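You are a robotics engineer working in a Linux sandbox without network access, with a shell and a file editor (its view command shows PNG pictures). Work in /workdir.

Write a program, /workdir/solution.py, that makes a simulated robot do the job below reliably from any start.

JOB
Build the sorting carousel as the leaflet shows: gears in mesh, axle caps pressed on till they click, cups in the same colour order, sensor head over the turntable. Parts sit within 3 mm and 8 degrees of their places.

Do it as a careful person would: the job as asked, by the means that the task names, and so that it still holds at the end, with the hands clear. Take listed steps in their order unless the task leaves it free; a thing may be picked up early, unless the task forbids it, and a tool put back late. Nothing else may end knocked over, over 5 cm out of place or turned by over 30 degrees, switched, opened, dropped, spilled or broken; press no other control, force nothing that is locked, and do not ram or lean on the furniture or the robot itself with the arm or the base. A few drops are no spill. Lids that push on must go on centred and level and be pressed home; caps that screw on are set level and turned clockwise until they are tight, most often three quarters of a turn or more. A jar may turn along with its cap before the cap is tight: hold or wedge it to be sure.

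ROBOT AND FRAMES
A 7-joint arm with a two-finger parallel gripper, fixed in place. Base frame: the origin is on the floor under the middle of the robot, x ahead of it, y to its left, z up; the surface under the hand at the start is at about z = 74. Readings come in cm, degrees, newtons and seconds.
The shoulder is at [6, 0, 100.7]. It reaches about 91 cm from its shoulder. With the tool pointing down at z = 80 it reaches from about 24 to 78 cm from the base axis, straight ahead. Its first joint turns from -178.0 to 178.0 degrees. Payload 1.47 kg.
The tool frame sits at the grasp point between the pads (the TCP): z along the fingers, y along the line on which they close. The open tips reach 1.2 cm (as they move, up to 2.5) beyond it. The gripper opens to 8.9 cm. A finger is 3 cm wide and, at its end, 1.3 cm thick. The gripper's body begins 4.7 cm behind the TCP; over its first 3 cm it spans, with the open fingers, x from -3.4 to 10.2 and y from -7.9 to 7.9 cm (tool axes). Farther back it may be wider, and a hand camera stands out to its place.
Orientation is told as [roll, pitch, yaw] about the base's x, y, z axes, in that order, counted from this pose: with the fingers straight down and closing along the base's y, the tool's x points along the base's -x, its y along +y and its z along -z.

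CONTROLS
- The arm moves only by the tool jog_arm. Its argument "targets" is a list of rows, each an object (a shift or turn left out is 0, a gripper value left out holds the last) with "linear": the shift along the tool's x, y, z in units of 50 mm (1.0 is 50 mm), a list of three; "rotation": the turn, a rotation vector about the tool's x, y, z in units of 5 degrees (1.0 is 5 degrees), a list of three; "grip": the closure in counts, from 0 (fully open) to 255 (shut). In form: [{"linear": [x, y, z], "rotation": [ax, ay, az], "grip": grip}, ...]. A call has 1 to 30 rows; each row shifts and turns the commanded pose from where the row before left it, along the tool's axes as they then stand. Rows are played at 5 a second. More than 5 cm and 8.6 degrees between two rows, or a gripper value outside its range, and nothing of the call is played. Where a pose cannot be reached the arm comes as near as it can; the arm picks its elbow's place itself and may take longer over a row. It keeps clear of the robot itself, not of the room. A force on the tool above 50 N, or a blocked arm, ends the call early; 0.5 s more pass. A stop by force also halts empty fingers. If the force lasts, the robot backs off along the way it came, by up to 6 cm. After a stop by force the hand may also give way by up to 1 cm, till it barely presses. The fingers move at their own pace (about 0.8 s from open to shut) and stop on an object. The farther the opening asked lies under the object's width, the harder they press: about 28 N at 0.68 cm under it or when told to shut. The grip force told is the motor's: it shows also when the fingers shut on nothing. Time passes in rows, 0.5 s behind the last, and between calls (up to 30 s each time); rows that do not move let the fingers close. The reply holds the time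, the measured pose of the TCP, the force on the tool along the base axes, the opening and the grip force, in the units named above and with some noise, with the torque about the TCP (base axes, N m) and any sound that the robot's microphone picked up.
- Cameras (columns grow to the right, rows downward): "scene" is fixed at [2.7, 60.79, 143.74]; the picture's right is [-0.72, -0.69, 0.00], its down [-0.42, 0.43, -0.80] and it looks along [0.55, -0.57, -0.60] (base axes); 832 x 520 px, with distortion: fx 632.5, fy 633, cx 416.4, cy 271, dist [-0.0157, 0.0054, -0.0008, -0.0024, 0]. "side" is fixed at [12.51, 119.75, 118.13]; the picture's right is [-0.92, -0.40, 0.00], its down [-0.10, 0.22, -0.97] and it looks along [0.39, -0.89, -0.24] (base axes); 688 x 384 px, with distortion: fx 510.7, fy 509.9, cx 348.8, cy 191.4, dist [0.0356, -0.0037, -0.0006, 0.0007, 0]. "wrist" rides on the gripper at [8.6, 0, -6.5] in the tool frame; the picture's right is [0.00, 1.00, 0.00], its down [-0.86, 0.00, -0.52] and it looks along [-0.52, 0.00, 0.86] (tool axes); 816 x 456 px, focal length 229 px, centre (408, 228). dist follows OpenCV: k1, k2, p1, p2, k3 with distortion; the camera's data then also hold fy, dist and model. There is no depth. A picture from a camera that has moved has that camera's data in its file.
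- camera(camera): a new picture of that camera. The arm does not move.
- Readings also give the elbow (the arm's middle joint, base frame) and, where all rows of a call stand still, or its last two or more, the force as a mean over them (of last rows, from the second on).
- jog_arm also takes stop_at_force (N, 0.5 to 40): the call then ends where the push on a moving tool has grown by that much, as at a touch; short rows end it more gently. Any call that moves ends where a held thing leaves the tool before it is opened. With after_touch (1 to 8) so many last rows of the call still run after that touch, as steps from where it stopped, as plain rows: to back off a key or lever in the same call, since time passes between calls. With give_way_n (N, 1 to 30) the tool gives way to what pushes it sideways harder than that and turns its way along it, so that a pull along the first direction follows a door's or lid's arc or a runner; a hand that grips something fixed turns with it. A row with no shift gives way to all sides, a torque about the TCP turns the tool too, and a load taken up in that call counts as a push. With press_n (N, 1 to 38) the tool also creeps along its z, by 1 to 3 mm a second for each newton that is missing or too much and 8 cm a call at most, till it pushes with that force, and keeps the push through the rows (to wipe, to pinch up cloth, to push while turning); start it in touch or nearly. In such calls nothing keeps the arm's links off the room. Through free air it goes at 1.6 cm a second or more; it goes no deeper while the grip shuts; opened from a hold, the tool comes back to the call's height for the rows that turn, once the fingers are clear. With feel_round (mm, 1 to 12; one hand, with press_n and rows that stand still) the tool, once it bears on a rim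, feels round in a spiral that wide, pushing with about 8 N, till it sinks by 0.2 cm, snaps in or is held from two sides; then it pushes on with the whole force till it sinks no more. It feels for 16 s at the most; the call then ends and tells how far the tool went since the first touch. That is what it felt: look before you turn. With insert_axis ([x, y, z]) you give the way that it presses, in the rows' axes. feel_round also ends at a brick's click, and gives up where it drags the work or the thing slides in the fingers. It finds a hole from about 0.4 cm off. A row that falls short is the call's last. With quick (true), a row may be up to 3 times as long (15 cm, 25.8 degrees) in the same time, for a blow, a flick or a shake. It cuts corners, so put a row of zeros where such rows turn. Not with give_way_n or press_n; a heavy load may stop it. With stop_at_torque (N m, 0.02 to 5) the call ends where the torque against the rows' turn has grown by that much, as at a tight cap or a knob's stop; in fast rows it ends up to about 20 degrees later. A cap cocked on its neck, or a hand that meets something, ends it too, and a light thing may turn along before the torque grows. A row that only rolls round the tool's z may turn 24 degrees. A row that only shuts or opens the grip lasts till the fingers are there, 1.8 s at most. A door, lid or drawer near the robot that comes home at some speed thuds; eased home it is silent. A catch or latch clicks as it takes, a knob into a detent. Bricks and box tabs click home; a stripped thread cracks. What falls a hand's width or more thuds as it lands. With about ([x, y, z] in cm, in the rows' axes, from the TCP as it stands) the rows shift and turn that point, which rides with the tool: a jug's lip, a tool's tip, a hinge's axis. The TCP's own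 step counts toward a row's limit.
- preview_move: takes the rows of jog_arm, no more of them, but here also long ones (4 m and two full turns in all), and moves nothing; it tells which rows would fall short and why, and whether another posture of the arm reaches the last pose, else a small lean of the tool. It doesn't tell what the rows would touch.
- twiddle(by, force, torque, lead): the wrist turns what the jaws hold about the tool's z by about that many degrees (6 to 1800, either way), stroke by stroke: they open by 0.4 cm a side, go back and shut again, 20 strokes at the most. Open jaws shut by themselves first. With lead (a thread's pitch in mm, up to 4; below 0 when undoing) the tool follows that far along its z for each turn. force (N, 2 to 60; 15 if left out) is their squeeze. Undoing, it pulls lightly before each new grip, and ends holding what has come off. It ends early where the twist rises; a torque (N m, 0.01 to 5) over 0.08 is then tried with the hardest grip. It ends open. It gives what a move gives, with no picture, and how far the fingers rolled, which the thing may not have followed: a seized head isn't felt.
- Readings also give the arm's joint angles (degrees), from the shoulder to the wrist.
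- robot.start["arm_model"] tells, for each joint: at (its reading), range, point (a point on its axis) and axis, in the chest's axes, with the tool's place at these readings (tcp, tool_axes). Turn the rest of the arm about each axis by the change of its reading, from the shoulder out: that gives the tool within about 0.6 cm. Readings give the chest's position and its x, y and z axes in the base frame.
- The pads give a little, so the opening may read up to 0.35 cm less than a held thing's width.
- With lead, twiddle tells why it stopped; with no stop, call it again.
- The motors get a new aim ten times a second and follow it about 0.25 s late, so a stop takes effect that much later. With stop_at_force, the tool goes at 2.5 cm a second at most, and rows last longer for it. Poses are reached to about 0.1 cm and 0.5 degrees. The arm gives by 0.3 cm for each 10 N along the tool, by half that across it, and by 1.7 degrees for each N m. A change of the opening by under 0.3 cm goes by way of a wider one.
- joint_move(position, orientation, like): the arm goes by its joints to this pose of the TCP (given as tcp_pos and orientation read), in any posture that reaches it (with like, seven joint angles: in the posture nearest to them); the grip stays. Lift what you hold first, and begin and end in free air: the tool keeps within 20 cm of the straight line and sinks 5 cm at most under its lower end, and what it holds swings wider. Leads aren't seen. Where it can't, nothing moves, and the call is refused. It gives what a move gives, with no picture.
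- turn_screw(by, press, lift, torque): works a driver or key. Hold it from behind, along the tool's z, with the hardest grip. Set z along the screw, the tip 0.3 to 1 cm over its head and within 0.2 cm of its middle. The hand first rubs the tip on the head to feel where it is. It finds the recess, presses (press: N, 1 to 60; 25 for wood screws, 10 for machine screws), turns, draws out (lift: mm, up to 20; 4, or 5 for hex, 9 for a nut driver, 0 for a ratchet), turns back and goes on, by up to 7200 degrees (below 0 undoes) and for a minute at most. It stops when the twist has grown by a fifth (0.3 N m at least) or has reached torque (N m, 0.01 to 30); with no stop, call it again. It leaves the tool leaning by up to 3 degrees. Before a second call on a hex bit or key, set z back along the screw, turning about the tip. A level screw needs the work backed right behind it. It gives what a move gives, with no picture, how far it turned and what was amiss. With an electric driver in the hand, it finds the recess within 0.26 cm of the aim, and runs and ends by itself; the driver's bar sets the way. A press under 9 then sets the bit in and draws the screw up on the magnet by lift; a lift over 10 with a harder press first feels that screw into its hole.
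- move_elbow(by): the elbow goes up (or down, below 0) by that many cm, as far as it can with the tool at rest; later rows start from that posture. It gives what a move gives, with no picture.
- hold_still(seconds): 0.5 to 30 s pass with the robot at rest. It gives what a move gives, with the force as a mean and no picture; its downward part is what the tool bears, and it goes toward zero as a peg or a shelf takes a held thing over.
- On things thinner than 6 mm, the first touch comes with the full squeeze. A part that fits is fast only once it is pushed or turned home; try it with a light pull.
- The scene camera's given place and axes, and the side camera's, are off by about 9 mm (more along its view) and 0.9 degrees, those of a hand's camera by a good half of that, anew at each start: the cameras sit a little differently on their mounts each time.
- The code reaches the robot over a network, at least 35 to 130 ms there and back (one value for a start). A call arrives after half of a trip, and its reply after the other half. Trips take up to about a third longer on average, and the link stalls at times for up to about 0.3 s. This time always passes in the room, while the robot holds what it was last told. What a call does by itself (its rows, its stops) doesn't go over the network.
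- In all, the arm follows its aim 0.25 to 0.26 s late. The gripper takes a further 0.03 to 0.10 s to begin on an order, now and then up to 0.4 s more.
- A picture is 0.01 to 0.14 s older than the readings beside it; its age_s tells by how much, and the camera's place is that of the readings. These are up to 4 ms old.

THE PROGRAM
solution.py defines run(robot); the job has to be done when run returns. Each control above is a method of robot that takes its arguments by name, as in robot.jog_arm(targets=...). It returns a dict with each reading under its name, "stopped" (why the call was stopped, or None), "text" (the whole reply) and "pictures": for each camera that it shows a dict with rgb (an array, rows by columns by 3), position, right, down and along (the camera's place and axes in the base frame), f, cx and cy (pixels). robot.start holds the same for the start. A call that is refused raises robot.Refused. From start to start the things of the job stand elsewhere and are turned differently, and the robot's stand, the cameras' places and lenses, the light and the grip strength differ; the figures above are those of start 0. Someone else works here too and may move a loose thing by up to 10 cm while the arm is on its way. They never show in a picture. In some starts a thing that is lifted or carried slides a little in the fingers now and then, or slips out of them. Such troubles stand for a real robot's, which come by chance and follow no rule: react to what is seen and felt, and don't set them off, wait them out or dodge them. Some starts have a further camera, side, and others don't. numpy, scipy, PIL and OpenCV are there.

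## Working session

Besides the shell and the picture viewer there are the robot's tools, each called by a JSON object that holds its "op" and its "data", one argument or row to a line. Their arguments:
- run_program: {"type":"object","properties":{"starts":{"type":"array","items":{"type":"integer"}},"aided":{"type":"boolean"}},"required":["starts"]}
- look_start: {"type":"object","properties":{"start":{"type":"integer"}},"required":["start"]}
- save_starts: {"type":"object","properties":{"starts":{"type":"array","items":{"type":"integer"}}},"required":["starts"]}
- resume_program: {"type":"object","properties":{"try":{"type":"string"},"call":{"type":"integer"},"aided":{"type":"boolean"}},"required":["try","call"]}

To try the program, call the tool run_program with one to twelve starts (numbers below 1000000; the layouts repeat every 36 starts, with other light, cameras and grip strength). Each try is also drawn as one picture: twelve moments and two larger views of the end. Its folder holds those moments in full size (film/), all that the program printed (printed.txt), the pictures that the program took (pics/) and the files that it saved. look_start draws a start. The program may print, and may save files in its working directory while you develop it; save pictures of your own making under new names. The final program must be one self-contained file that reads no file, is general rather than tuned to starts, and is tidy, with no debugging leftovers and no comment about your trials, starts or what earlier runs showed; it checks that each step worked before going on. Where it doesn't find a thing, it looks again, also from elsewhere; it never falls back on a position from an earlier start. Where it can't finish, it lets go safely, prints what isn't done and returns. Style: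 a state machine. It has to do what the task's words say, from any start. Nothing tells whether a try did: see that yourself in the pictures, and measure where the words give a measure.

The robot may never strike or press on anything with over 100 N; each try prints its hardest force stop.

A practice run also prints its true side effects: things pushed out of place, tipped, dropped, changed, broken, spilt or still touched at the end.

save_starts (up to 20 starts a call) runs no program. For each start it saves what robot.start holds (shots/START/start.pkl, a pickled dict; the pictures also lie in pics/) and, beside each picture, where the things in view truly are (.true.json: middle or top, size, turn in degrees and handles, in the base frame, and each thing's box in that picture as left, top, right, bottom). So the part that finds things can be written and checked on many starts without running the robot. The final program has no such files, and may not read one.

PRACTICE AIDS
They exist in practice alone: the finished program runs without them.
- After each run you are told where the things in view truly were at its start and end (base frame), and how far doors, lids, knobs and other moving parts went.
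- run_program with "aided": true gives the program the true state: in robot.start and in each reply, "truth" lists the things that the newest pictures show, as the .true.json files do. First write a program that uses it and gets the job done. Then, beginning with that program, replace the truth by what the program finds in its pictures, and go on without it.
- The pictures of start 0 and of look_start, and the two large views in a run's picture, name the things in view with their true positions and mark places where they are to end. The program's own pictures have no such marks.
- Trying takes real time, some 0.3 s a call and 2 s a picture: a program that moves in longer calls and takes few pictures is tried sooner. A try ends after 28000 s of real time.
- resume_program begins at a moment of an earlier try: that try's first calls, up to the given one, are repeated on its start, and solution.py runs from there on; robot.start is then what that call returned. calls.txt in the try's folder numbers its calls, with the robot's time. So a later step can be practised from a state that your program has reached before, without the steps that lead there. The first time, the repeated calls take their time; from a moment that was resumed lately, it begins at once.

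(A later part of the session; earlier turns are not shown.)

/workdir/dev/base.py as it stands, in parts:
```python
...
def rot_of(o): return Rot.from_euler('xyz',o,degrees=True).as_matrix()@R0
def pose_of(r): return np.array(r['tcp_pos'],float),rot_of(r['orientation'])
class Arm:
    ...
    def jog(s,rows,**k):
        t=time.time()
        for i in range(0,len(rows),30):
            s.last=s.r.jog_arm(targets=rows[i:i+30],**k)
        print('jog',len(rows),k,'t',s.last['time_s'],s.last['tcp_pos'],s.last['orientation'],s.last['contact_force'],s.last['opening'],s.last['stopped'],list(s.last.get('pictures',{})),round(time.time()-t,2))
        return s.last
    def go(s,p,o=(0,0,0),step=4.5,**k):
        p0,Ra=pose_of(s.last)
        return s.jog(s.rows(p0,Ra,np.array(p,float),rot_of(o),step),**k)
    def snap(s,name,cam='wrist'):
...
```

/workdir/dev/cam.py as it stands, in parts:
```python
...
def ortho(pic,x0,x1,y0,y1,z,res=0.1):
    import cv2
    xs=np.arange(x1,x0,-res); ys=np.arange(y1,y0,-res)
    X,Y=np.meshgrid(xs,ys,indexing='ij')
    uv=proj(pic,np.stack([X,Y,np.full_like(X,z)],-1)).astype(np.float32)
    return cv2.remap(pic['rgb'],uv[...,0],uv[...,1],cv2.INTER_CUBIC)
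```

```bash
cd /workdir; python3 - <<'E'
import pickle, cv2, numpy as np, sys, json,glob
sys.path.insert(0,'dev'); from cam import *
for i in list(range(24))+[36,37,38,72,73,108]:
    s=pickle.load(open(f'shots/{i}/start.pkl','rb'))
    T={}
    for f in glob.glob(f'shots/{i}/pics/*.true.json'):
        for t in json.load(open(f))['things']: T[(t['name'],tuple(t['centre']))]=t
    sh=np.array(s['arm_model']['point'][0][:2])
    rs=sorted([(round(np.hypot(*(np.array(t['centre'][:2])-sh)),1),t['name']) for t in T.values()])
    c=np.mean([t['centre'] for t in T.values()],0)
    print(i,len(T),s['tcp_pos'],s['orientation'],s['chest position'][2],s['arm_model']['point'][0],'mean',c.round(0),'z',min(t['foot_top_z'][0] for t in T.values()),rs[0],rs[-3:],[ (t['name'],t['tilt']) for t in T.values() if t['tilt'] not in (0,90)], list(s['pictures']))
ims=[]
for i in list(range(12,24)):
    s=pickle.load(open(f'shots/{i}/start.pkl','rb'))
    im=ortho(s['pictures']['scene'],0,110,-85,85,74,0.28)[:,:,::-1].copy()
    cv2.putText(im,str(i),(5,25),0,0.8,(0,0,255),2)
    ims.append(im)
cv2.imwrite('tmp/a.png',np.vstack([np.hstack(ims[i*3:i*3+3]) for i in range(4)]))
ws=[]
for i in range(24):
    s=pickle.load(open(f'shots/{i}/start.pkl','rb'))
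    ws.append(cv2.resize(s['pictures']['wrist']['rgb'][::-1,::-1,::-1],(490,274),interpolation=cv2.INTER_AREA))
cv2.imwrite('tmp/b.png',np.vstack([np.hstack(ws[i*4:i*4+4]) for i in range(6)]))
E
```

```text
0 16 [49.61, -0.15, 103.57] [-0.1, 0.0, -0.1] 100.71 [6.0, 0.0, 0.0] mean [60. -8. 75.] z 74.0 (np.float64(41.6), 'small gear') [(np.float64(74.5), 'brass bush'), (np.float64(75.7), 'medium gear'), (np.float64(76.2), 'turntable')] [] ['scene', 'wrist', 'side']
1 16 [29.77, -31.28, 109.13] [0.0, 0.0, 0.0] 100.71 [6.0, 0.0, 0.0] mean [ 57. -19.  75.] z 74.0 (np.float64(35.6), 'blue sorting cup') [(np.float64(73.0), 'turntable'), (np.float64(78.1), 'medium gear'), (np.float64(82.6), 'small gear')] [] ['scene', 'wrist', 'side']
2 16 [39.01, -3.83, 112.57] [0.0, 0.0, -0.1] 100.7 [6.0, 0.0, 0.0] mean [ 52. -10.  75.] z 74.0 (np.float64(37.1), 'brass bush') [(np.float64(66.8), 'small gear'), (np.float64(68.5), 'red sorting cup'), (np.float64(70.5), 'medium gear')] [] ['scene', 'wrist', 'side']
3 16 [38.46, 3.91, 106.81] [0.0, 0.0, -0.1] 100.71 [6.0, 0.0, 0.0] mean [ 50. -15.  75.] z 74.0 (np.float64(33.7), 'green sorting cup') [(np.float64(63.1), 'crank handle'), (np.float64(64.1), 'brass bush'), (np.float64(67.8), 'large gear')] [] ['scene', 'wrist', 'side']
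4 16 [47.51, -13.45, 107.42] [0.0, 0.0, 0.0] 100.7 [6.0, 0.0, 0.0] mean [54. -3. 75.] z 74.0 (np.float64(38.7), 'brass bush') [(np.float64(66.2), 'pinion'), (np.float64(66.5), 'turntable'), (np.float64(67.3), 'large gear')] [] ['scene', 'wrist', 'side']
5 16 [26.99, 39.17, 109.24] [0.0, 0.0, 0.0] 100.7 [6.0, 0.0, 0.0] mean [47. 28. 75.] z 74.0 (np.float64(35.7), 'yellow sorting cup') [(np.float64(71.8), 'medium gear'), (np.float64(72.4), 'turntable'), (np.float64(78.8), 'sensor head')] [] ['scene', 'wrist', 'side']
6 16 [40.65, 9.37, 103.17] [0.0, 0.0, 0.0] 100.69 [6.0, 0.0, 0.0] mean [53.  1. 75.] z 74.0 (np.float64(32.0), 'brass bush') [(np.float64(65.5), 'red sorting cup'), (np.float64(69.8), 'small gear'), (np.float64(81.6), 'turntable')] [] ['scene', 'wrist', 'side']
7 16 [36.86, -28.0, 112.35] [0.0, 0.0, 0.0] 100.7 [6.0, 0.0, 0.0] mean [ 57. -16.  75.] z 74.0 (np.float64(38.3), 'brass bush') [(np.float64(72.6), 'small gear'), (np.float64(77.8), 'turntable'), (np.float64(82.5), 'medium gear')] [] ['scene', 'wrist', 'side']
8 16 [43.98, 5.98, 105.81] [0.0, 0.0, 0.0] 100.71 [6.0, 0.0, 0.0] mean [52. -6. 75.] z 74.0 (np.float64(37.6), 'square mast') [(np.float64(67.2), 'small gear'), (np.float64(70.1), 'turntable'), (np.float64(73.4), 'sensor head')] [] ['scene', 'wrist', 'side']
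9 16 [33.63, -35.62, 102.25] [0.0, 0.0, 0.0] 100.71 [6.0, 0.0, 0.0] mean [ 51. -11.  75.] z 74.0 (np.float64(30.4), 'yellow sorting cup') [(np.float64(66.0), 'large gear'), (np.float64(68.3), 'small gear'), (np.float64(70.9), 'turntable')] [] ['scene', 'wrist', 'side']
10 16 [42.3, -4.48, 105.34] [0.0, 0.0, -0.1] 100.71 [6.0, 0.0, 0.0] mean [51.  1. 75.] z 74.0 (np.float64(35.9), 'brass bush') [(np.float64(64.5), 'brass bush'), (np.float64(68.2), 'medium gear'), (np.float64(75.1), 'turntable')] [] ['scene', 'wrist', 'side']
11 16 [34.55, 30.82, 110.68] [0.0, -0.1, 0.0] 100.68 [6.0, 0.0, 0.0] mean [53.  5. 75.] z 74.0 (np.float64(39.8), 'brass bush') [(np.float64(66.4), 'yellow sorting cup'), (np.float64(71.1), 'medium gear'), (np.float64(72.6), 'turntable')] [] ['scene', 'wrist', 'side']
12 16 [45.77, 6.7, 102.73] [0.0, 0.0, -0.1] 100.71 [6.0, 0.0, 0.0] mean [46. -3. 75.] z 74.0 (np.float64(34.7), 'blue sorting cup') [(np.float64(61.2), 'medium gear'), (np.float64(62.1), 'green sorting cup'), (np.float64(73.5), 'turntable')] [] ['scene', 'wrist', 'side']
13 16 [44.59, -3.04, 112.36] [0.0, 0.0, -0.1] 100.7 [6.0, 0.0, 0.0] mean [53. -8. 75.] z 74.0 (np.float64(40.0), 'square mast') [(np.float64(66.5), 'brass bush'), (np.float64(67.2), 'large gear'), (np.float64(72.3), 'small gear')] [] ['scene', 'wrist', 'side']
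14 16 [43.41, -13.25, 110.67] [0.0, 0.0, 0.0] 100.71 [6.0, 0.0, 0.0] mean [ 60. -10.  75.] z 74.0 (np.float64(43.0), 'brass bush') [(np.float64(69.0), 'crank handle'), (np.float64(80.8), 'turntable'), (np.float64(80.9), 'medium gear')] [] ['scene', 'wrist', 'side']
15 16 [39.14, 1.24, 109.56] [0.0, 0.0, -0.1] 100.7 [6.0, 0.0, 0.0] mean [47.  1. 75.] z 74.0 (np.float64(33.1), 'sensor head') [(np.float64(62.8), 'medium gear'), (np.float64(64.6), 'brass bush'), (np.float64(70.3), 'turntable')] [] ['scene', 'wrist', 'side']
16 16 [36.75, 13.49, 108.55] [0.0, 0.0, -0.1] 100.7 [6.0, 0.0, 0.0] mean [52. -2. 75.] z 74.0 (np.float64(31.9), 'brass bush') [(np.float64(64.3), 'large gear'), (np.float64(73.0), 'small gear'), (np.float64(75.7), 'turntable')] [] ['scene', 'wrist', 'side']
17 16 [37.39, -4.2, 107.13] [0.0, 0.0, 0.0] 100.71 [6.0, 0.0, 0.0] mean [ 51. -11.  75.] z 74.0 (np.float64(35.6), 'red sorting cup') [(np.float64(67.9), 'turntable'), (np.float64(68.2), 'brass bush'), (np.float64(68.8), 'medium gear')] [] ['scene', 'wrist', 'side']
18 16 [39.0, 3.58, 104.97] [0.0, 0.0, -0.1] 100.71 [6.0, 0.0, 0.0] mean [ 55. -18.  75.] z 74.0 (np.float64(35.3), 'brass bush') [(np.float64(73.1), 'large gear'), (np.float64(76.3), 'pinion'), (np.float64(82.8), 'medium gear')] [] ['scene', 'wrist', 'side']
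19 16 [45.12, -14.91, 108.93] [0.0, 0.0, 0.0] 100.7 [6.0, 0.0, 0.0] mean [51. -5. 75.] z 74.0 (np.float64(33.8), 'brass bush') [(np.float64(65.0), 'green sorting cup'), (np.float64(68.9), 'blue sorting cup'), (np.float64(72.1), 'medium gear')] [] ['scene', 'wrist', 'side']
20 16 [42.09, -19.17, 104.06] [0.0, 0.0, 0.0] 100.7 [6.0, 0.0, 0.0] mean [ 45. -10.  75.] z 74.0 (np.float64(31.5), 'brass bush') [(np.float64(61.6), 'turntable'), (np.float64(63.8), 'crank handle'), (np.float64(71.5), 'medium gear')] [] ['scene', 'wrist', 'side']
21 16 [22.38, -31.56, 109.26] [0.0, 0.0, 0.0] 100.68 [6.0, 0.0, 0.0] mean [45. -8. 75.] z 74.0 (np.float64(31.1), 'yellow sorting cup') [(np.float64(62.5), 'large gear'), (np.float64(62.9), 'crank handle'), (np.float64(67.1), 'turntable')] [] ['scene', 'wrist', 'side']
22 16 [44.05, -11.3, 110.35] [0.0, 0.0, 0.0] 100.69 [6.0, 0.0, 0.0] mean [48. -7. 75.] z 74.0 (np.float64(32.0), 'yellow sorting cup') [(np.float64(62.8), 'crank handle'), (np.float64(63.8), 'blue sorting cup'), (np.float64(68.3), 'medium gear')] [] ['scene', 'wrist', 'side']
23 16 [31.52, -37.57, 107.48] [0.0, 0.0, 0.0] 100.68 [6.0, 0.0, 0.0] mean [ 50. -17.  75.] z 74.0 (np.float64(30.6), 'green sorting cup') [(np.float64(67.2), 'brass bush'), (np.float64(67.6), 'turntable'), (np.float64(77.2), 'small gear')] [] ['scene', 'wrist', 'side']
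36 16 [44.8, 29.1, 103.16] [0.0, 0.0, 0.0] 100.7 [6.0, 0.0, 0.0] mean [60. -8. 75.] z 74.0 (np.float64(41.6), 'small gear') [(np.float64(74.5), 'brass bush'), (np.float64(75.7), 'medium gear'), (np.float64(76.1), 'turntable')] [] ['scene', 'wrist', 'side']
37 16 [45.55, 4.37, 103.65] [0.0, 0.0, -0.1] 100.69 [6.0, 0.0, 0.0] mean [ 57. -19.  75.] z 74.0 (np.float64(35.6), 'blue sorting cup') [(np.float64(73.0), 'turntable'), (np.float64(78.1), 'medium gear'), (np.float64(82.6), 'small gear')] [] ['scene', 'wrist', 'side']
38 16 [38.43, 37.07, 106.07] [0.0, 0.0, -0.1] 100.7 [6.0, 0.0, 0.0] mean [ 52. -10.  75.] z 74.0 (np.float64(37.1), 'brass bush') [(np.float64(66.8), 'small gear'), (np.float64(68.5), 'red sorting cup'), (np.float64(70.5), 'medium gear')] [] ['scene', 'wrist', 'side']
72 16 [38.19, -14.63, 108.44] [0.0, 0.0, 0.0] 100.7 [6.0, 0.0, 0.0] mean [60. -8. 75.] z 74.0 (np.float64(41.6), 'small gear') [(np.float64(74.5), 'brass bush'), (np.float64(75.7), 'medium gear'), (np.float64(76.1), 'turntable')] [] ['scene', 'wrist', 'side']
73 16 [42.84, 31.88, 101.71] [0.0, 0.0, 0.0] 100.69 [6.0, 0.0, 0.0] mean [ 57. -19.  75.] z 74.0 (np.float64(35.6), 'blue sorting cup') [(np.float64(73.0), 'turntable'), (np.float64(78.1), 'medium gear'), (np.float64(82.6), 'small gear')] [] ['scene', 'wrist', 'side']
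108 16 [36.55, 38.92, 108.63] [0.0, 0.0, -0.1] 100.7 [6.0, 0.0, 0.0] mean [60. -8. 75.] z 74.0 (np.float64(41.6), 'small gear') [(np.float64(74.5), 'brass bush'), (np.float64(75.7), 'medium gear'), (np.float64(76.2), 'turntable')] [] ['scene', 'wrist', 'side']
```

View /workdir/tmp/a.png

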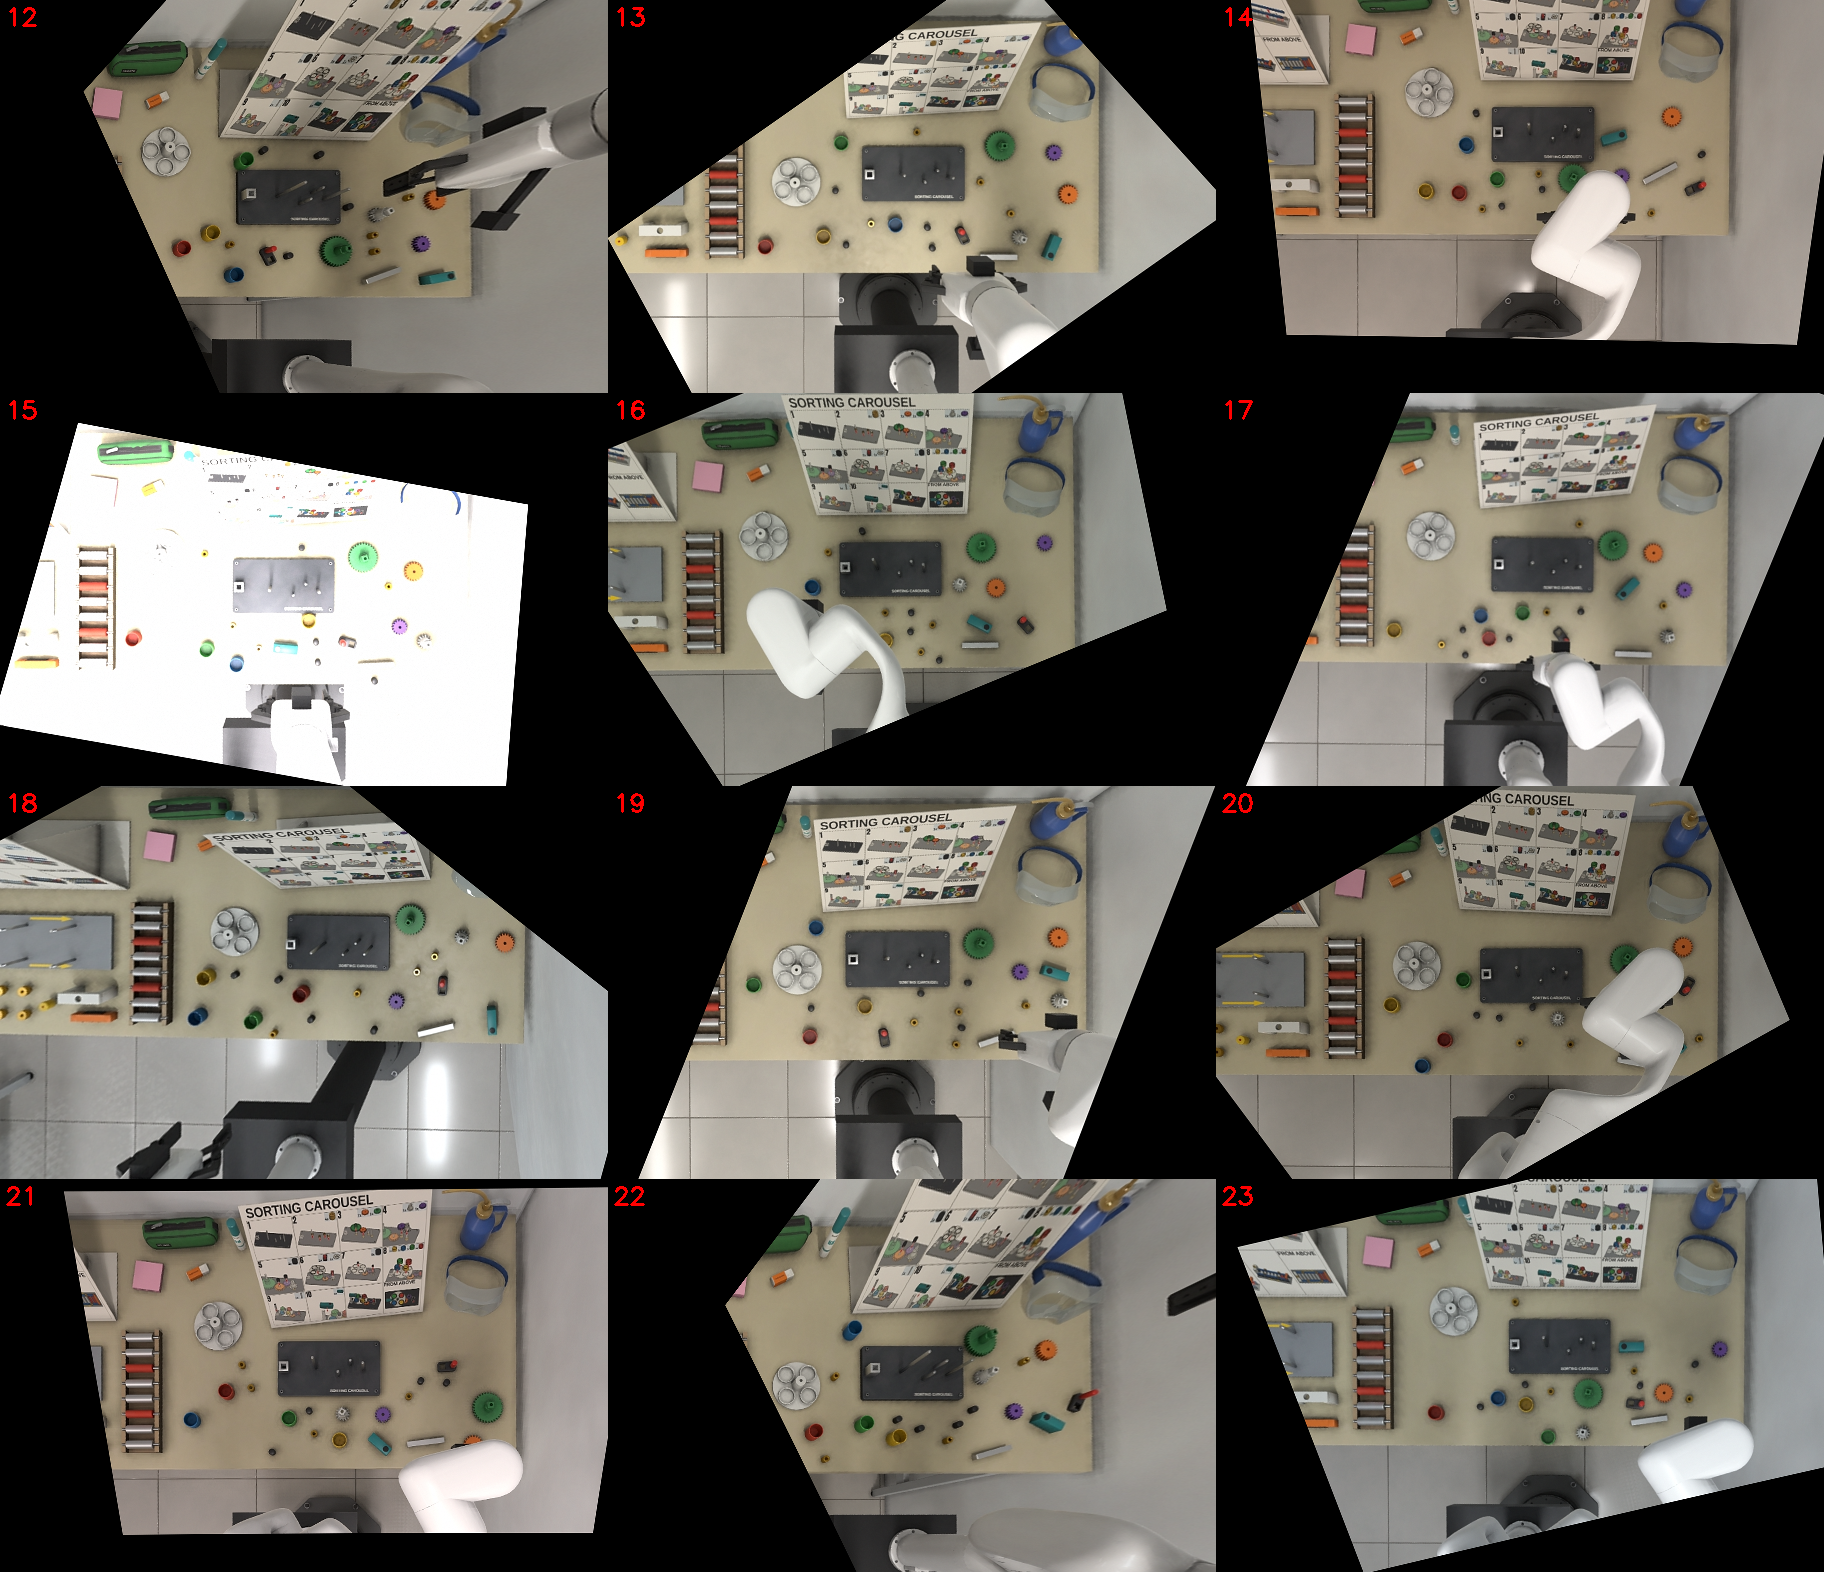

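View /workdir/tmp/b.png

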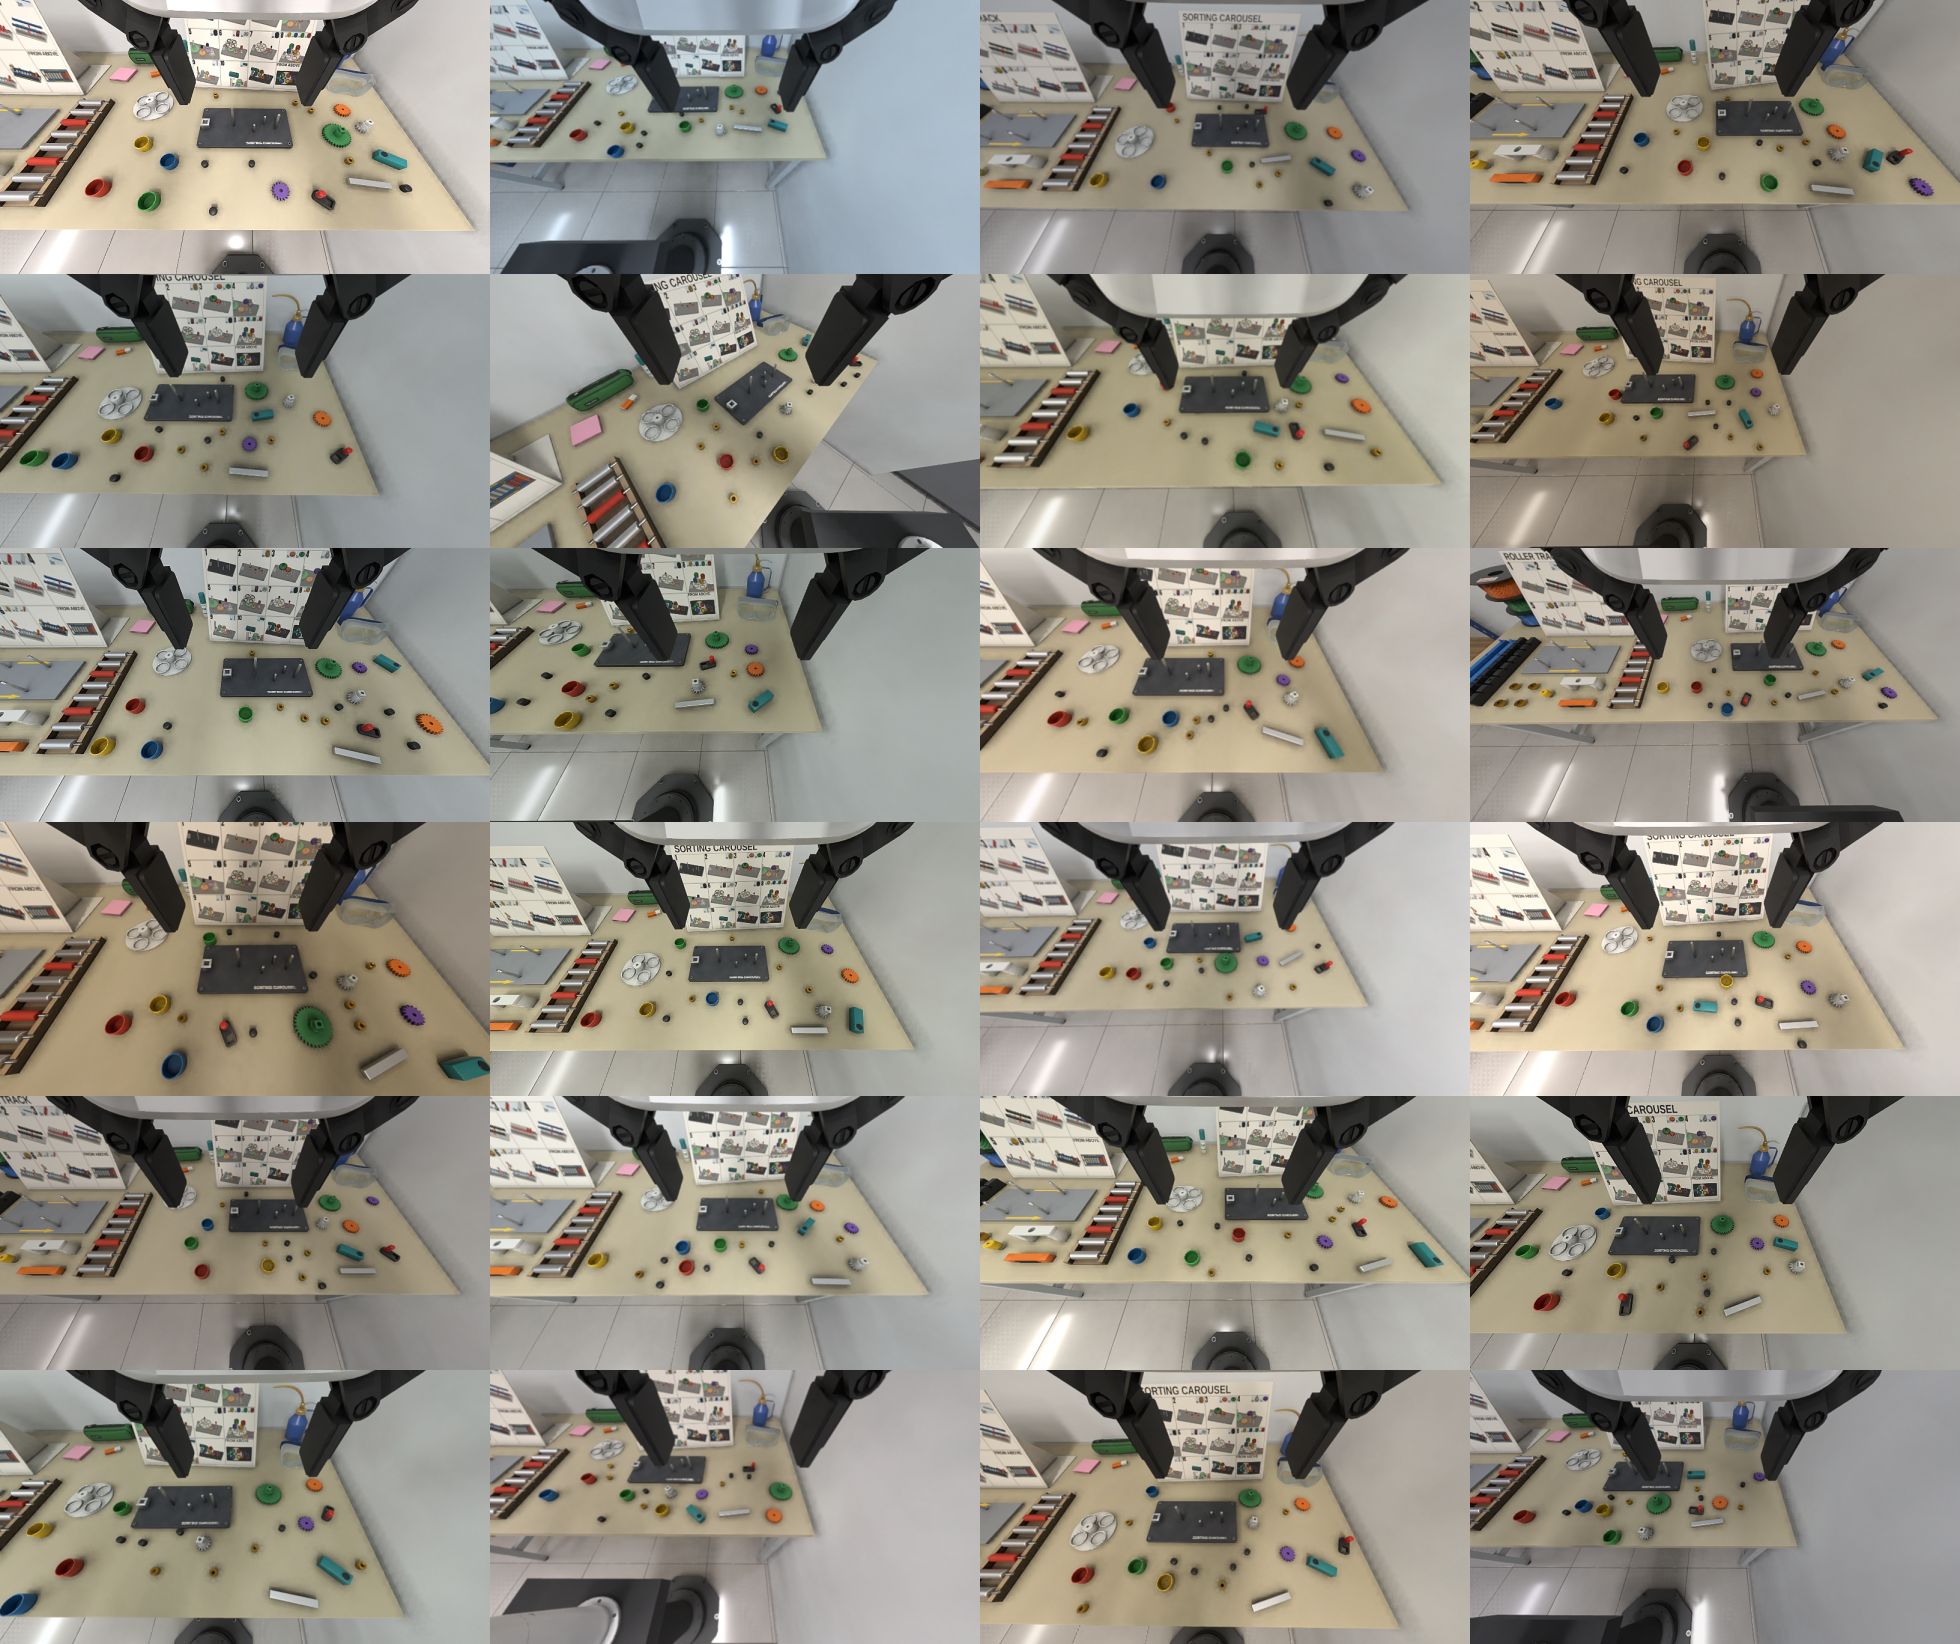

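```bash
cd /workdir; python3 - <<'E'
import pickle, numpy as np, sys
sys.path.insert(0,'dev'); from base import *
for i in list(range(24))+[36,37,38,72,73,108]:
    s=pickle.load(open(f'shots/{i}/start.pkl','rb'))
    p,R=pose_of(s); w=s['pictures']['wrist']
    print(i,(R.T@(w['position']-p)).round(2),(R.T@w['along']).round(3),(R.T@w['right']).round(3),w['f'],w['cx'],w['cy'],w.get('dist'),w['age_s'])
E
cat dev/base.py > solution.py; cat >> solution.py <<'E'
def show(r): print('   J',r['joint angles'],r['elbow'],r.get("joints allow a turn about the tool's z of"),r['tcp_pos'],r['orientation'])
def run(robot):
    a=Arm(robot)
    r=a.last=robot.joint_move(position=[52,0,100],orientation=[0,0,180],like=[0,0,0,100,0,90,0]); print(r['text'])
    a.snap('s0')
    for k in range(2): show(a.go([56,0,96],[0,0,180]))
    print('small moves')
    for d in [(0,0,0),(0,0,0),(.02,0,0),(.02,0,0),(.02,0,0),(-.02,0,0),(-.02,0,0),(-.02,0,0),(0,.03,0),(0,.03,0),(0,-.03,0),(0,-.03,0),(0,0,.1),(0,0,-.1),(2,0,0),(0,0,0),(-2,0,0),(0,0,0),(0,2,0),(0,0,0),(0,-2,0),(0,0,0)]:
        print(d,end=' '); a.jog([{'linear':[x/5 for x in d]}])
    n=0
    for p,o in [([64,0,92],[0,0,180]),([64,4,89],[0,0,120]),([64,3,89],[0,0,60]),([66,0,89],[0,0,20]),([64,0,90],[0,0,110]),([64,0,90],[0,-25,180]),([64,-4,89],[0,0,240]),([64,-3,89],[0,0,300]),([66,0,89],[0,0,340]),([64,0,92],[0,0,260]),([62,0,92],[0,0,180])]:
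        show(a.go(p,o)); a.jog([{}]); a.snap('cal%d'%n); n+=1
    for g in [50,100,150,200,230,255,0]:
        a.grip=g; a.jog([{'grip':g}]); a.snap('grip%d'%g)
    def visit(name,x,y,z):
        az=np.degrees(np.arctan2(y,x-6))
        p,_=pose_of(a.last)
        a.go([p[0],p[1],89],a.last['orientation']); a.go([x,y,89],[0,0,az+180])
        for k,(dy,back) in enumerate([(180,0),(180,5),(110,3),(250,3)]):
            t=np.radians(az+dy)
            show(a.go([x+back*np.cos(t),y+back*np.sin(t),z],[0,0,az+dy])); a.jog([{}]); a.snap(name+str(k))
    visit('large',63.1,-28.8,80.5)
    visit('pinion',64.5,-37.2,80.5)
    visit('head',54.8,-40.2,80)
    visit('mast',48.4,-31.9,80)
    visit('crank',44.7,-19.2,80)
    visit('small',46.6,-9.2,79.5)
    visit('cup',53.8,19.9,79.5)
    a.go([55,20,89],[0,0,200]); 
    for k,(z,t) in enumerate([(82,20),(80,25)]):
        R=Rot.from_euler('z',25,degrees=True)*Rot.from_euler('y',-t,degrees=True)*Rot.from_euler('z',180,degrees=True)
        show(a.go([73-3*k,31-1.5*k,z],R.as_euler('xyz',degrees=True))); a.jog([{}]); a.snap('turn%d'%k)
    for k,(z,t) in enumerate([(82,25),(79,30)]):
        R=Rot.from_euler('z',-27,degrees=True)*Rot.from_euler('y',-t,degrees=True)*Rot.from_euler('z',180,degrees=True)
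        if k==0: a.go([60,20,92],[0,0,200]); a.go([60,-20,92],[0,0,160]); a.go([70,-33,88],R.as_euler('xyz',degrees=True))
        show(a.go([73.4-1*k,-34.4+.5*k,z],R.as_euler('xyz',degrees=True))); a.jog([{}]); a.snap('med%d'%k)
E
```

```text
0 [ 8.66 -0.1  -6.45] [-0.518  0.001  0.855] [ 0.     1.    -0.001] 228.8 408.0 228.0 None 0.045
1 [ 8.56 -0.02 -6.45] [-0.517  0.002  0.856] [ 0.     1.    -0.002] 228.8 408.0 228.0 None 0.04
2 [ 8.6   0.02 -6.48] [-0.516  0.001  0.856] [0.002 1.    0.   ] 228.8 408.0 228.0 None 0.089
3 [ 8.55 -0.   -6.47] [-0.517 -0.     0.856] [-0.  1.  0.] 228.8 408.0 228.0 None 0.118
4 [ 8.56  0.   -6.46] [-0.516  0.     0.856] [ 0.  1. -0.] 228.8 408.0 228.0 None 0.033
5 [ 8.67 -0.07 -6.44] [-0.518  0.     0.855] [-0.  1. -0.] 228.8 408.0 228.0 None 0.039
6 [ 8.61  0.11 -6.44] [-0.518 -0.002  0.856] [-0.001  1.     0.002] 228.8 408.0 228.0 None 0.027
7 [ 8.67  0.06 -6.46] [-0.516 -0.001  0.856] [-0.002  1.     0.001] 228.8 408.0 228.0 None 0.035
8 [ 8.67  0.08 -6.47] [-0.516 -0.     0.856] [0. 1. 0.] 228.8 408.0 228.0 None 0.016
9 [ 8.57  0.05 -6.45] [-0.517 -0.002  0.856] [-0.     1.     0.002] 228.8 408.0 228.0 None 0.027
10 [ 8.59 -0.06 -6.44] [-0.518  0.001  0.856] [ 0.001  1.    -0.   ] 228.8 408.0 228.0 None 0.035
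11 [ 8.61  0.05 -6.45] [-0.517  0.001  0.856] [ 0.     1.    -0.001] 228.8 408.0 228.0 None 0.111
12 [ 8.69 -0.04 -6.46] [-0.516  0.001  0.856] [ 0.001  1.    -0.   ] 228.8 408.0 228.0 None 0.024
13 [ 8.6  -0.09 -6.45] [-0.517  0.001  0.856] [-0.001  1.    -0.001] 228.8 408.0 228.0 None 0.1
14 [ 8.57  0.04 -6.48] [-0.515 -0.001  0.857] [-0.  1.  0.] 228.8 408.0 228.0 None 0.107
15 [ 8.59 -0.04 -6.45] [-0.518  0.     0.856] [0.001 1.    0.   ] 228.8 408.0 228.0 None 0.029
16 [ 8.56  0.05 -6.43] [-0.517  0.     0.856] [0.001 1.    0.001] 228.8 408.0 228.0 None 0.042
17 [ 8.71  0.01 -6.45] [-0.516  0.001  0.856] [-0.001  1.    -0.002] 228.8 408.0 228.0 None 0.096
18 [ 8.54 -0.05 -6.45] [-0.517  0.001  0.856] [ 0.001  1.    -0.001] 228.8 408.0 228.0 None 0.036
19 [ 8.55 -0.07 -6.48] [-0.517 -0.003  0.856] [-0.002  1.     0.002] 228.8 408.0 228.0 None 0.027
20 [ 8.58  0.1  -6.43] [-0.517  0.     0.856] [ 0.  1. -0.] 228.8 408.0 228.0 None 0.034
21 [ 8.7  -0.06 -6.44] [-0.517 -0.001  0.856] [-0.001  1.     0.   ] 228.8 408.0 228.0 None 0.051
22 [ 8.62 -0.07 -6.46] [-0.517 -0.     0.856] [-0.001  1.    -0.   ] 228.8 408.0 228.0 None 0.112
23 [ 8.68  0.1  -6.47] [-0.518 -0.001  0.856] [0.    1.    0.001] 228.8 408.0 228.0 None 0.04
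36 [ 8.7   0.06 -6.48] [-0.518 -0.     0.855] [-0.001  1.    -0.   ] 228.8 408.0 228.0 None 0.013
37 [ 8.55 -0.01 -6.45] [-0.518 -0.     0.855] [0. 1. 0.] 228.8 408.0 228.0 None 0.048
38 [ 8.67  0.03 -6.48] [-0.517 -0.001  0.856] [-0.     1.     0.001] 228.8 408.0 228.0 None 0.028
72 [ 8.6   0.04 -6.46] [-0.518 -0.001  0.856] [-0.001  1.     0.   ] 228.8 408.0 228.0 None 0.049
73 [ 8.67 -0.06 -6.47] [-0.516  0.     0.856] [-0.     1.    -0.001] 228.8 408.0 228.0 None 0.105
108 [ 8.57  0.06 -6.46] [-0.517 -0.001  0.856] [-0.     1.     0.001] 228.8 408.0 228.0 None 0.045
```

{"op": "run_program", "data": {
  "starts": [0]
}}

```text
start 0: the program ran to its end; ended at 198 s after 187 calls; force stops 0; side effects: none; picture: runs/006_start0/film.png
truly, at the start (base frame, cm): large gear middle [63.1, -28.8, 75.9], turned -1.0 degrees; medium gear middle [73.4, -34.4, 74.5], turned -95.0 degrees; small gear middle [46.6, -9.2, 74.5], turned -72.0 degrees; pinion middle [65.9, -38.2, 75.9], turned -69.0 degrees; brass bush middle [54.5, -29.3, 74.7], turned 117.0 degrees; brass bush middle [79.8, 10.4, 74.7], turned 117.0 degrees; brass bush middle [72.9, -23.3, 74.7], turned 71.0 degrees; brass bush middle [76.6, -18.4, 74.7], turned -8.0 degrees; turntable middle [75.2, 31.9, 75.5], turned -71.0 degrees; red sorting cup middle [47.0, 35.0, 75.2], turned 2.0 degrees; green sorting cup middle [44.1, 21.8, 75.2], turned 76.0 degrees; blue sorting cup middle [53.8, 19.9, 75.2], turned -96.0 degrees; yellow sorting cup middle [59.1, 28.8, 75.2], turned 43.0 degrees; crank handle middle [44.7, -19.2, 75.8], turned 55.0 degrees; square mast middle [48.4, -31.9, 74.7], turned -7.0 degrees; sensor head middle [54.8, -40.2, 75.2], turned 61.0 degrees
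truly, at the end (base frame, cm): large gear middle [63.1, -28.8, 75.9], turned -1.0 degrees; medium gear middle [73.4, -34.4, 74.5], turned -95.0 degrees; small gear middle [46.6, -9.2, 74.5], turned -72.0 degrees; pinion middle [65.9, -38.2, 75.9], turned -69.0 degrees; brass bush middle [54.5, -29.3, 74.7], turned 117.0 degrees; brass bush middle [79.8, 10.4, 74.7], turned 117.0 degrees; brass bush middle [72.9, -23.3, 74.7], turned 71.0 degrees; brass bush middle [76.6, -18.4, 74.7], turned -8.0 degrees; turntable middle [75.2, 31.9, 75.5], turned -71.0 degrees; red sorting cup middle [47.0, 35.0, 75.2], turned 2.0 degrees; green sorting cup middle [44.1, 21.8, 75.2], turned 76.0 degrees; blue sorting cup middle [53.8, 19.9, 75.2], turned -96.0 degrees; yellow sorting cup middle [59.1, 28.8, 75.2], turned 43.0 degrees; crank handle middle [44.7, -19.2, 75.8], turned 55.0 degrees; square mast middle [48.4, -31.9, 74.7], turned -7.0 degrees; sensor head middle [54.8, -40.2, 75.2], turned 61.0 degrees
5]
jog 1 {} t 170.3 [49.5, 18.11, 79.48] [0.1, 0.1, -157.5] [-0.2, -0.1, -0.3] 8.87 None [] 0.59
snap cup1 1.44
jog 9 {} t 172.8 [51.79, 22.04, 79.65] [0.1, -0.5, 132.9] [1.2, -0.2, -0.7] 8.87 None [] 1.13
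   J [-11.0, 27.2, 38.2, 118.4, -24.0, 42.4, 89.4] [23.63, -0.17, 124.98] [100.0, -290.0] [51.79, 22.04, 79.65] [0.1, -0.5, 132.9]
jog 1 {} t 173.5 [51.78, 22.03, 79.67] [0.0, -0.5, 133.0] [-0.5, -0.1, -0.1] 8.87 None [] 1.03
snap cup2 1.21
jog 18 {} t 177.8 [53.8, 16.79, 79.54] [0.0, -0.3, -87.5] [-0.6, 0.1, -0.6] 8.87 None [] 1.8
   J [-36.6, 40.6, 61.3, 116.7, -46.9, 51.9, -41.5] [25.31, -9.02, 121.4] [240.0, -140.0] [53.8, 16.79, 79.54] [0.0, -0.3, -87.5]
jog 1 {} t 178.6 [53.8, 16.8, 79.55] [0.0, -0.3, -87.7] [-0.2, -0.6, -0.5] 8.87 None [] 0.55
snap cup3 1.31
jog 10 {} t 181.3 [54.88, 20.03, 88.88] [0.0, 0.1, -160.0] [-1.2, -0.7, -0.5] 8.87 None [] 1.13
jog 5 {} t 183.6 [73.08, 30.86, 82.28] [0.0, 20.0, -154.6] [0.2, 0.0, 0.8] 8.87 None [] 1.04
   J [-1.8, 57.9, 41.3, 72.5, -47.2, 44.6, 22.6] [33.11, 2.84, 112.67] [200.0, -200.0] [73.08, 30.86, 82.28] [0.0, 20.0, -154.6]
jog 1 {} t 185.1 [72.98, 30.96, 82.17] [0.0, 20.0, -154.6] [0.1, 0.5, -0.2] 8.87 None [] 1.53
snap turn0 1.26
jog 1 {} t 186.0 [70.18, 29.43, 80.17] [-0.2, 25.2, -155.2] [0.3, -0.8, 0.2] 8.87 None [] 0.48
   J [-6.0, 51.6, 37.8, 88.9, -53.6, 29.6, 32.3] [31.62, 0.47, 115.83] [210.0, -210.0] [70.18, 29.43, 80.17] [-0.2, 25.2, -155.2]
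jog 1 {} t 186.7 [70.2, 29.45, 80.08] [-0.3, 25.0, -155.2] [-0.1, 0.0, -0.2] 8.87 None [] 0.43
snap turn1 1.25
jog 5 {} t 188.4 [59.53, 20.56, 91.93] [-0.1, 0.3, -160.1] [-0.4, -0.5, -0.3] 8.87 None [] 0.74
jog 10 {} t 191.0 [60.13, -20.17, 92.32] [0.0, -0.1, 160.0] [0.2, 0.0, -0.6] 8.87 None [] 1.09
jog 4 {} t 192.4 [69.85, -33.15, 87.92] [0.3, 25.1, 153.1] [-0.2, -0.4, -0.1] 8.87 None [] 0.73
jog 2 {} t 193.6 [73.45, -34.05, 82.09] [0.1, 25.0, 152.9] [0.1, 0.0, 0.0] 8.87 None [] 0.57
   J [-45.3, 54.7, 27.0, 73.6, -35.9, 33.7, 19.9] [26.59, -16.99, 113.94] [200.0, -200.0] [73.45, -34.05, 82.09] [0.1, 25.0, 152.9]
jog 1 {} t 194.3 [73.47, -34.07, 82.08] [0.1, 25.1, 152.9] [-0.1, 0.2, 1.2] 8.87 None [] 1.01
snap med0 1.07
jog 1 {} t 195.9 [72.51, -33.99, 79.07] [-0.2, 29.9, 152.7] [0.5, -0.7, 0.4] 8.87 None [] 0.71
   J [-45.3, 53.9, 22.4, 81.6, -40.3, 20.5, 25.6] [26.02, -17.48, 114.02] [210.0, -210.0] [72.51, -33.99, 79.07] [-0.2, 29.9, 152.7]
jog 1 {} t 197.5 [72.38, -34.08, 78.95] [-0.2, 29.9, 152.7] [0.8, 0.6, 0.2] 8.87 None [] 0.66
snap med1 1.29
```

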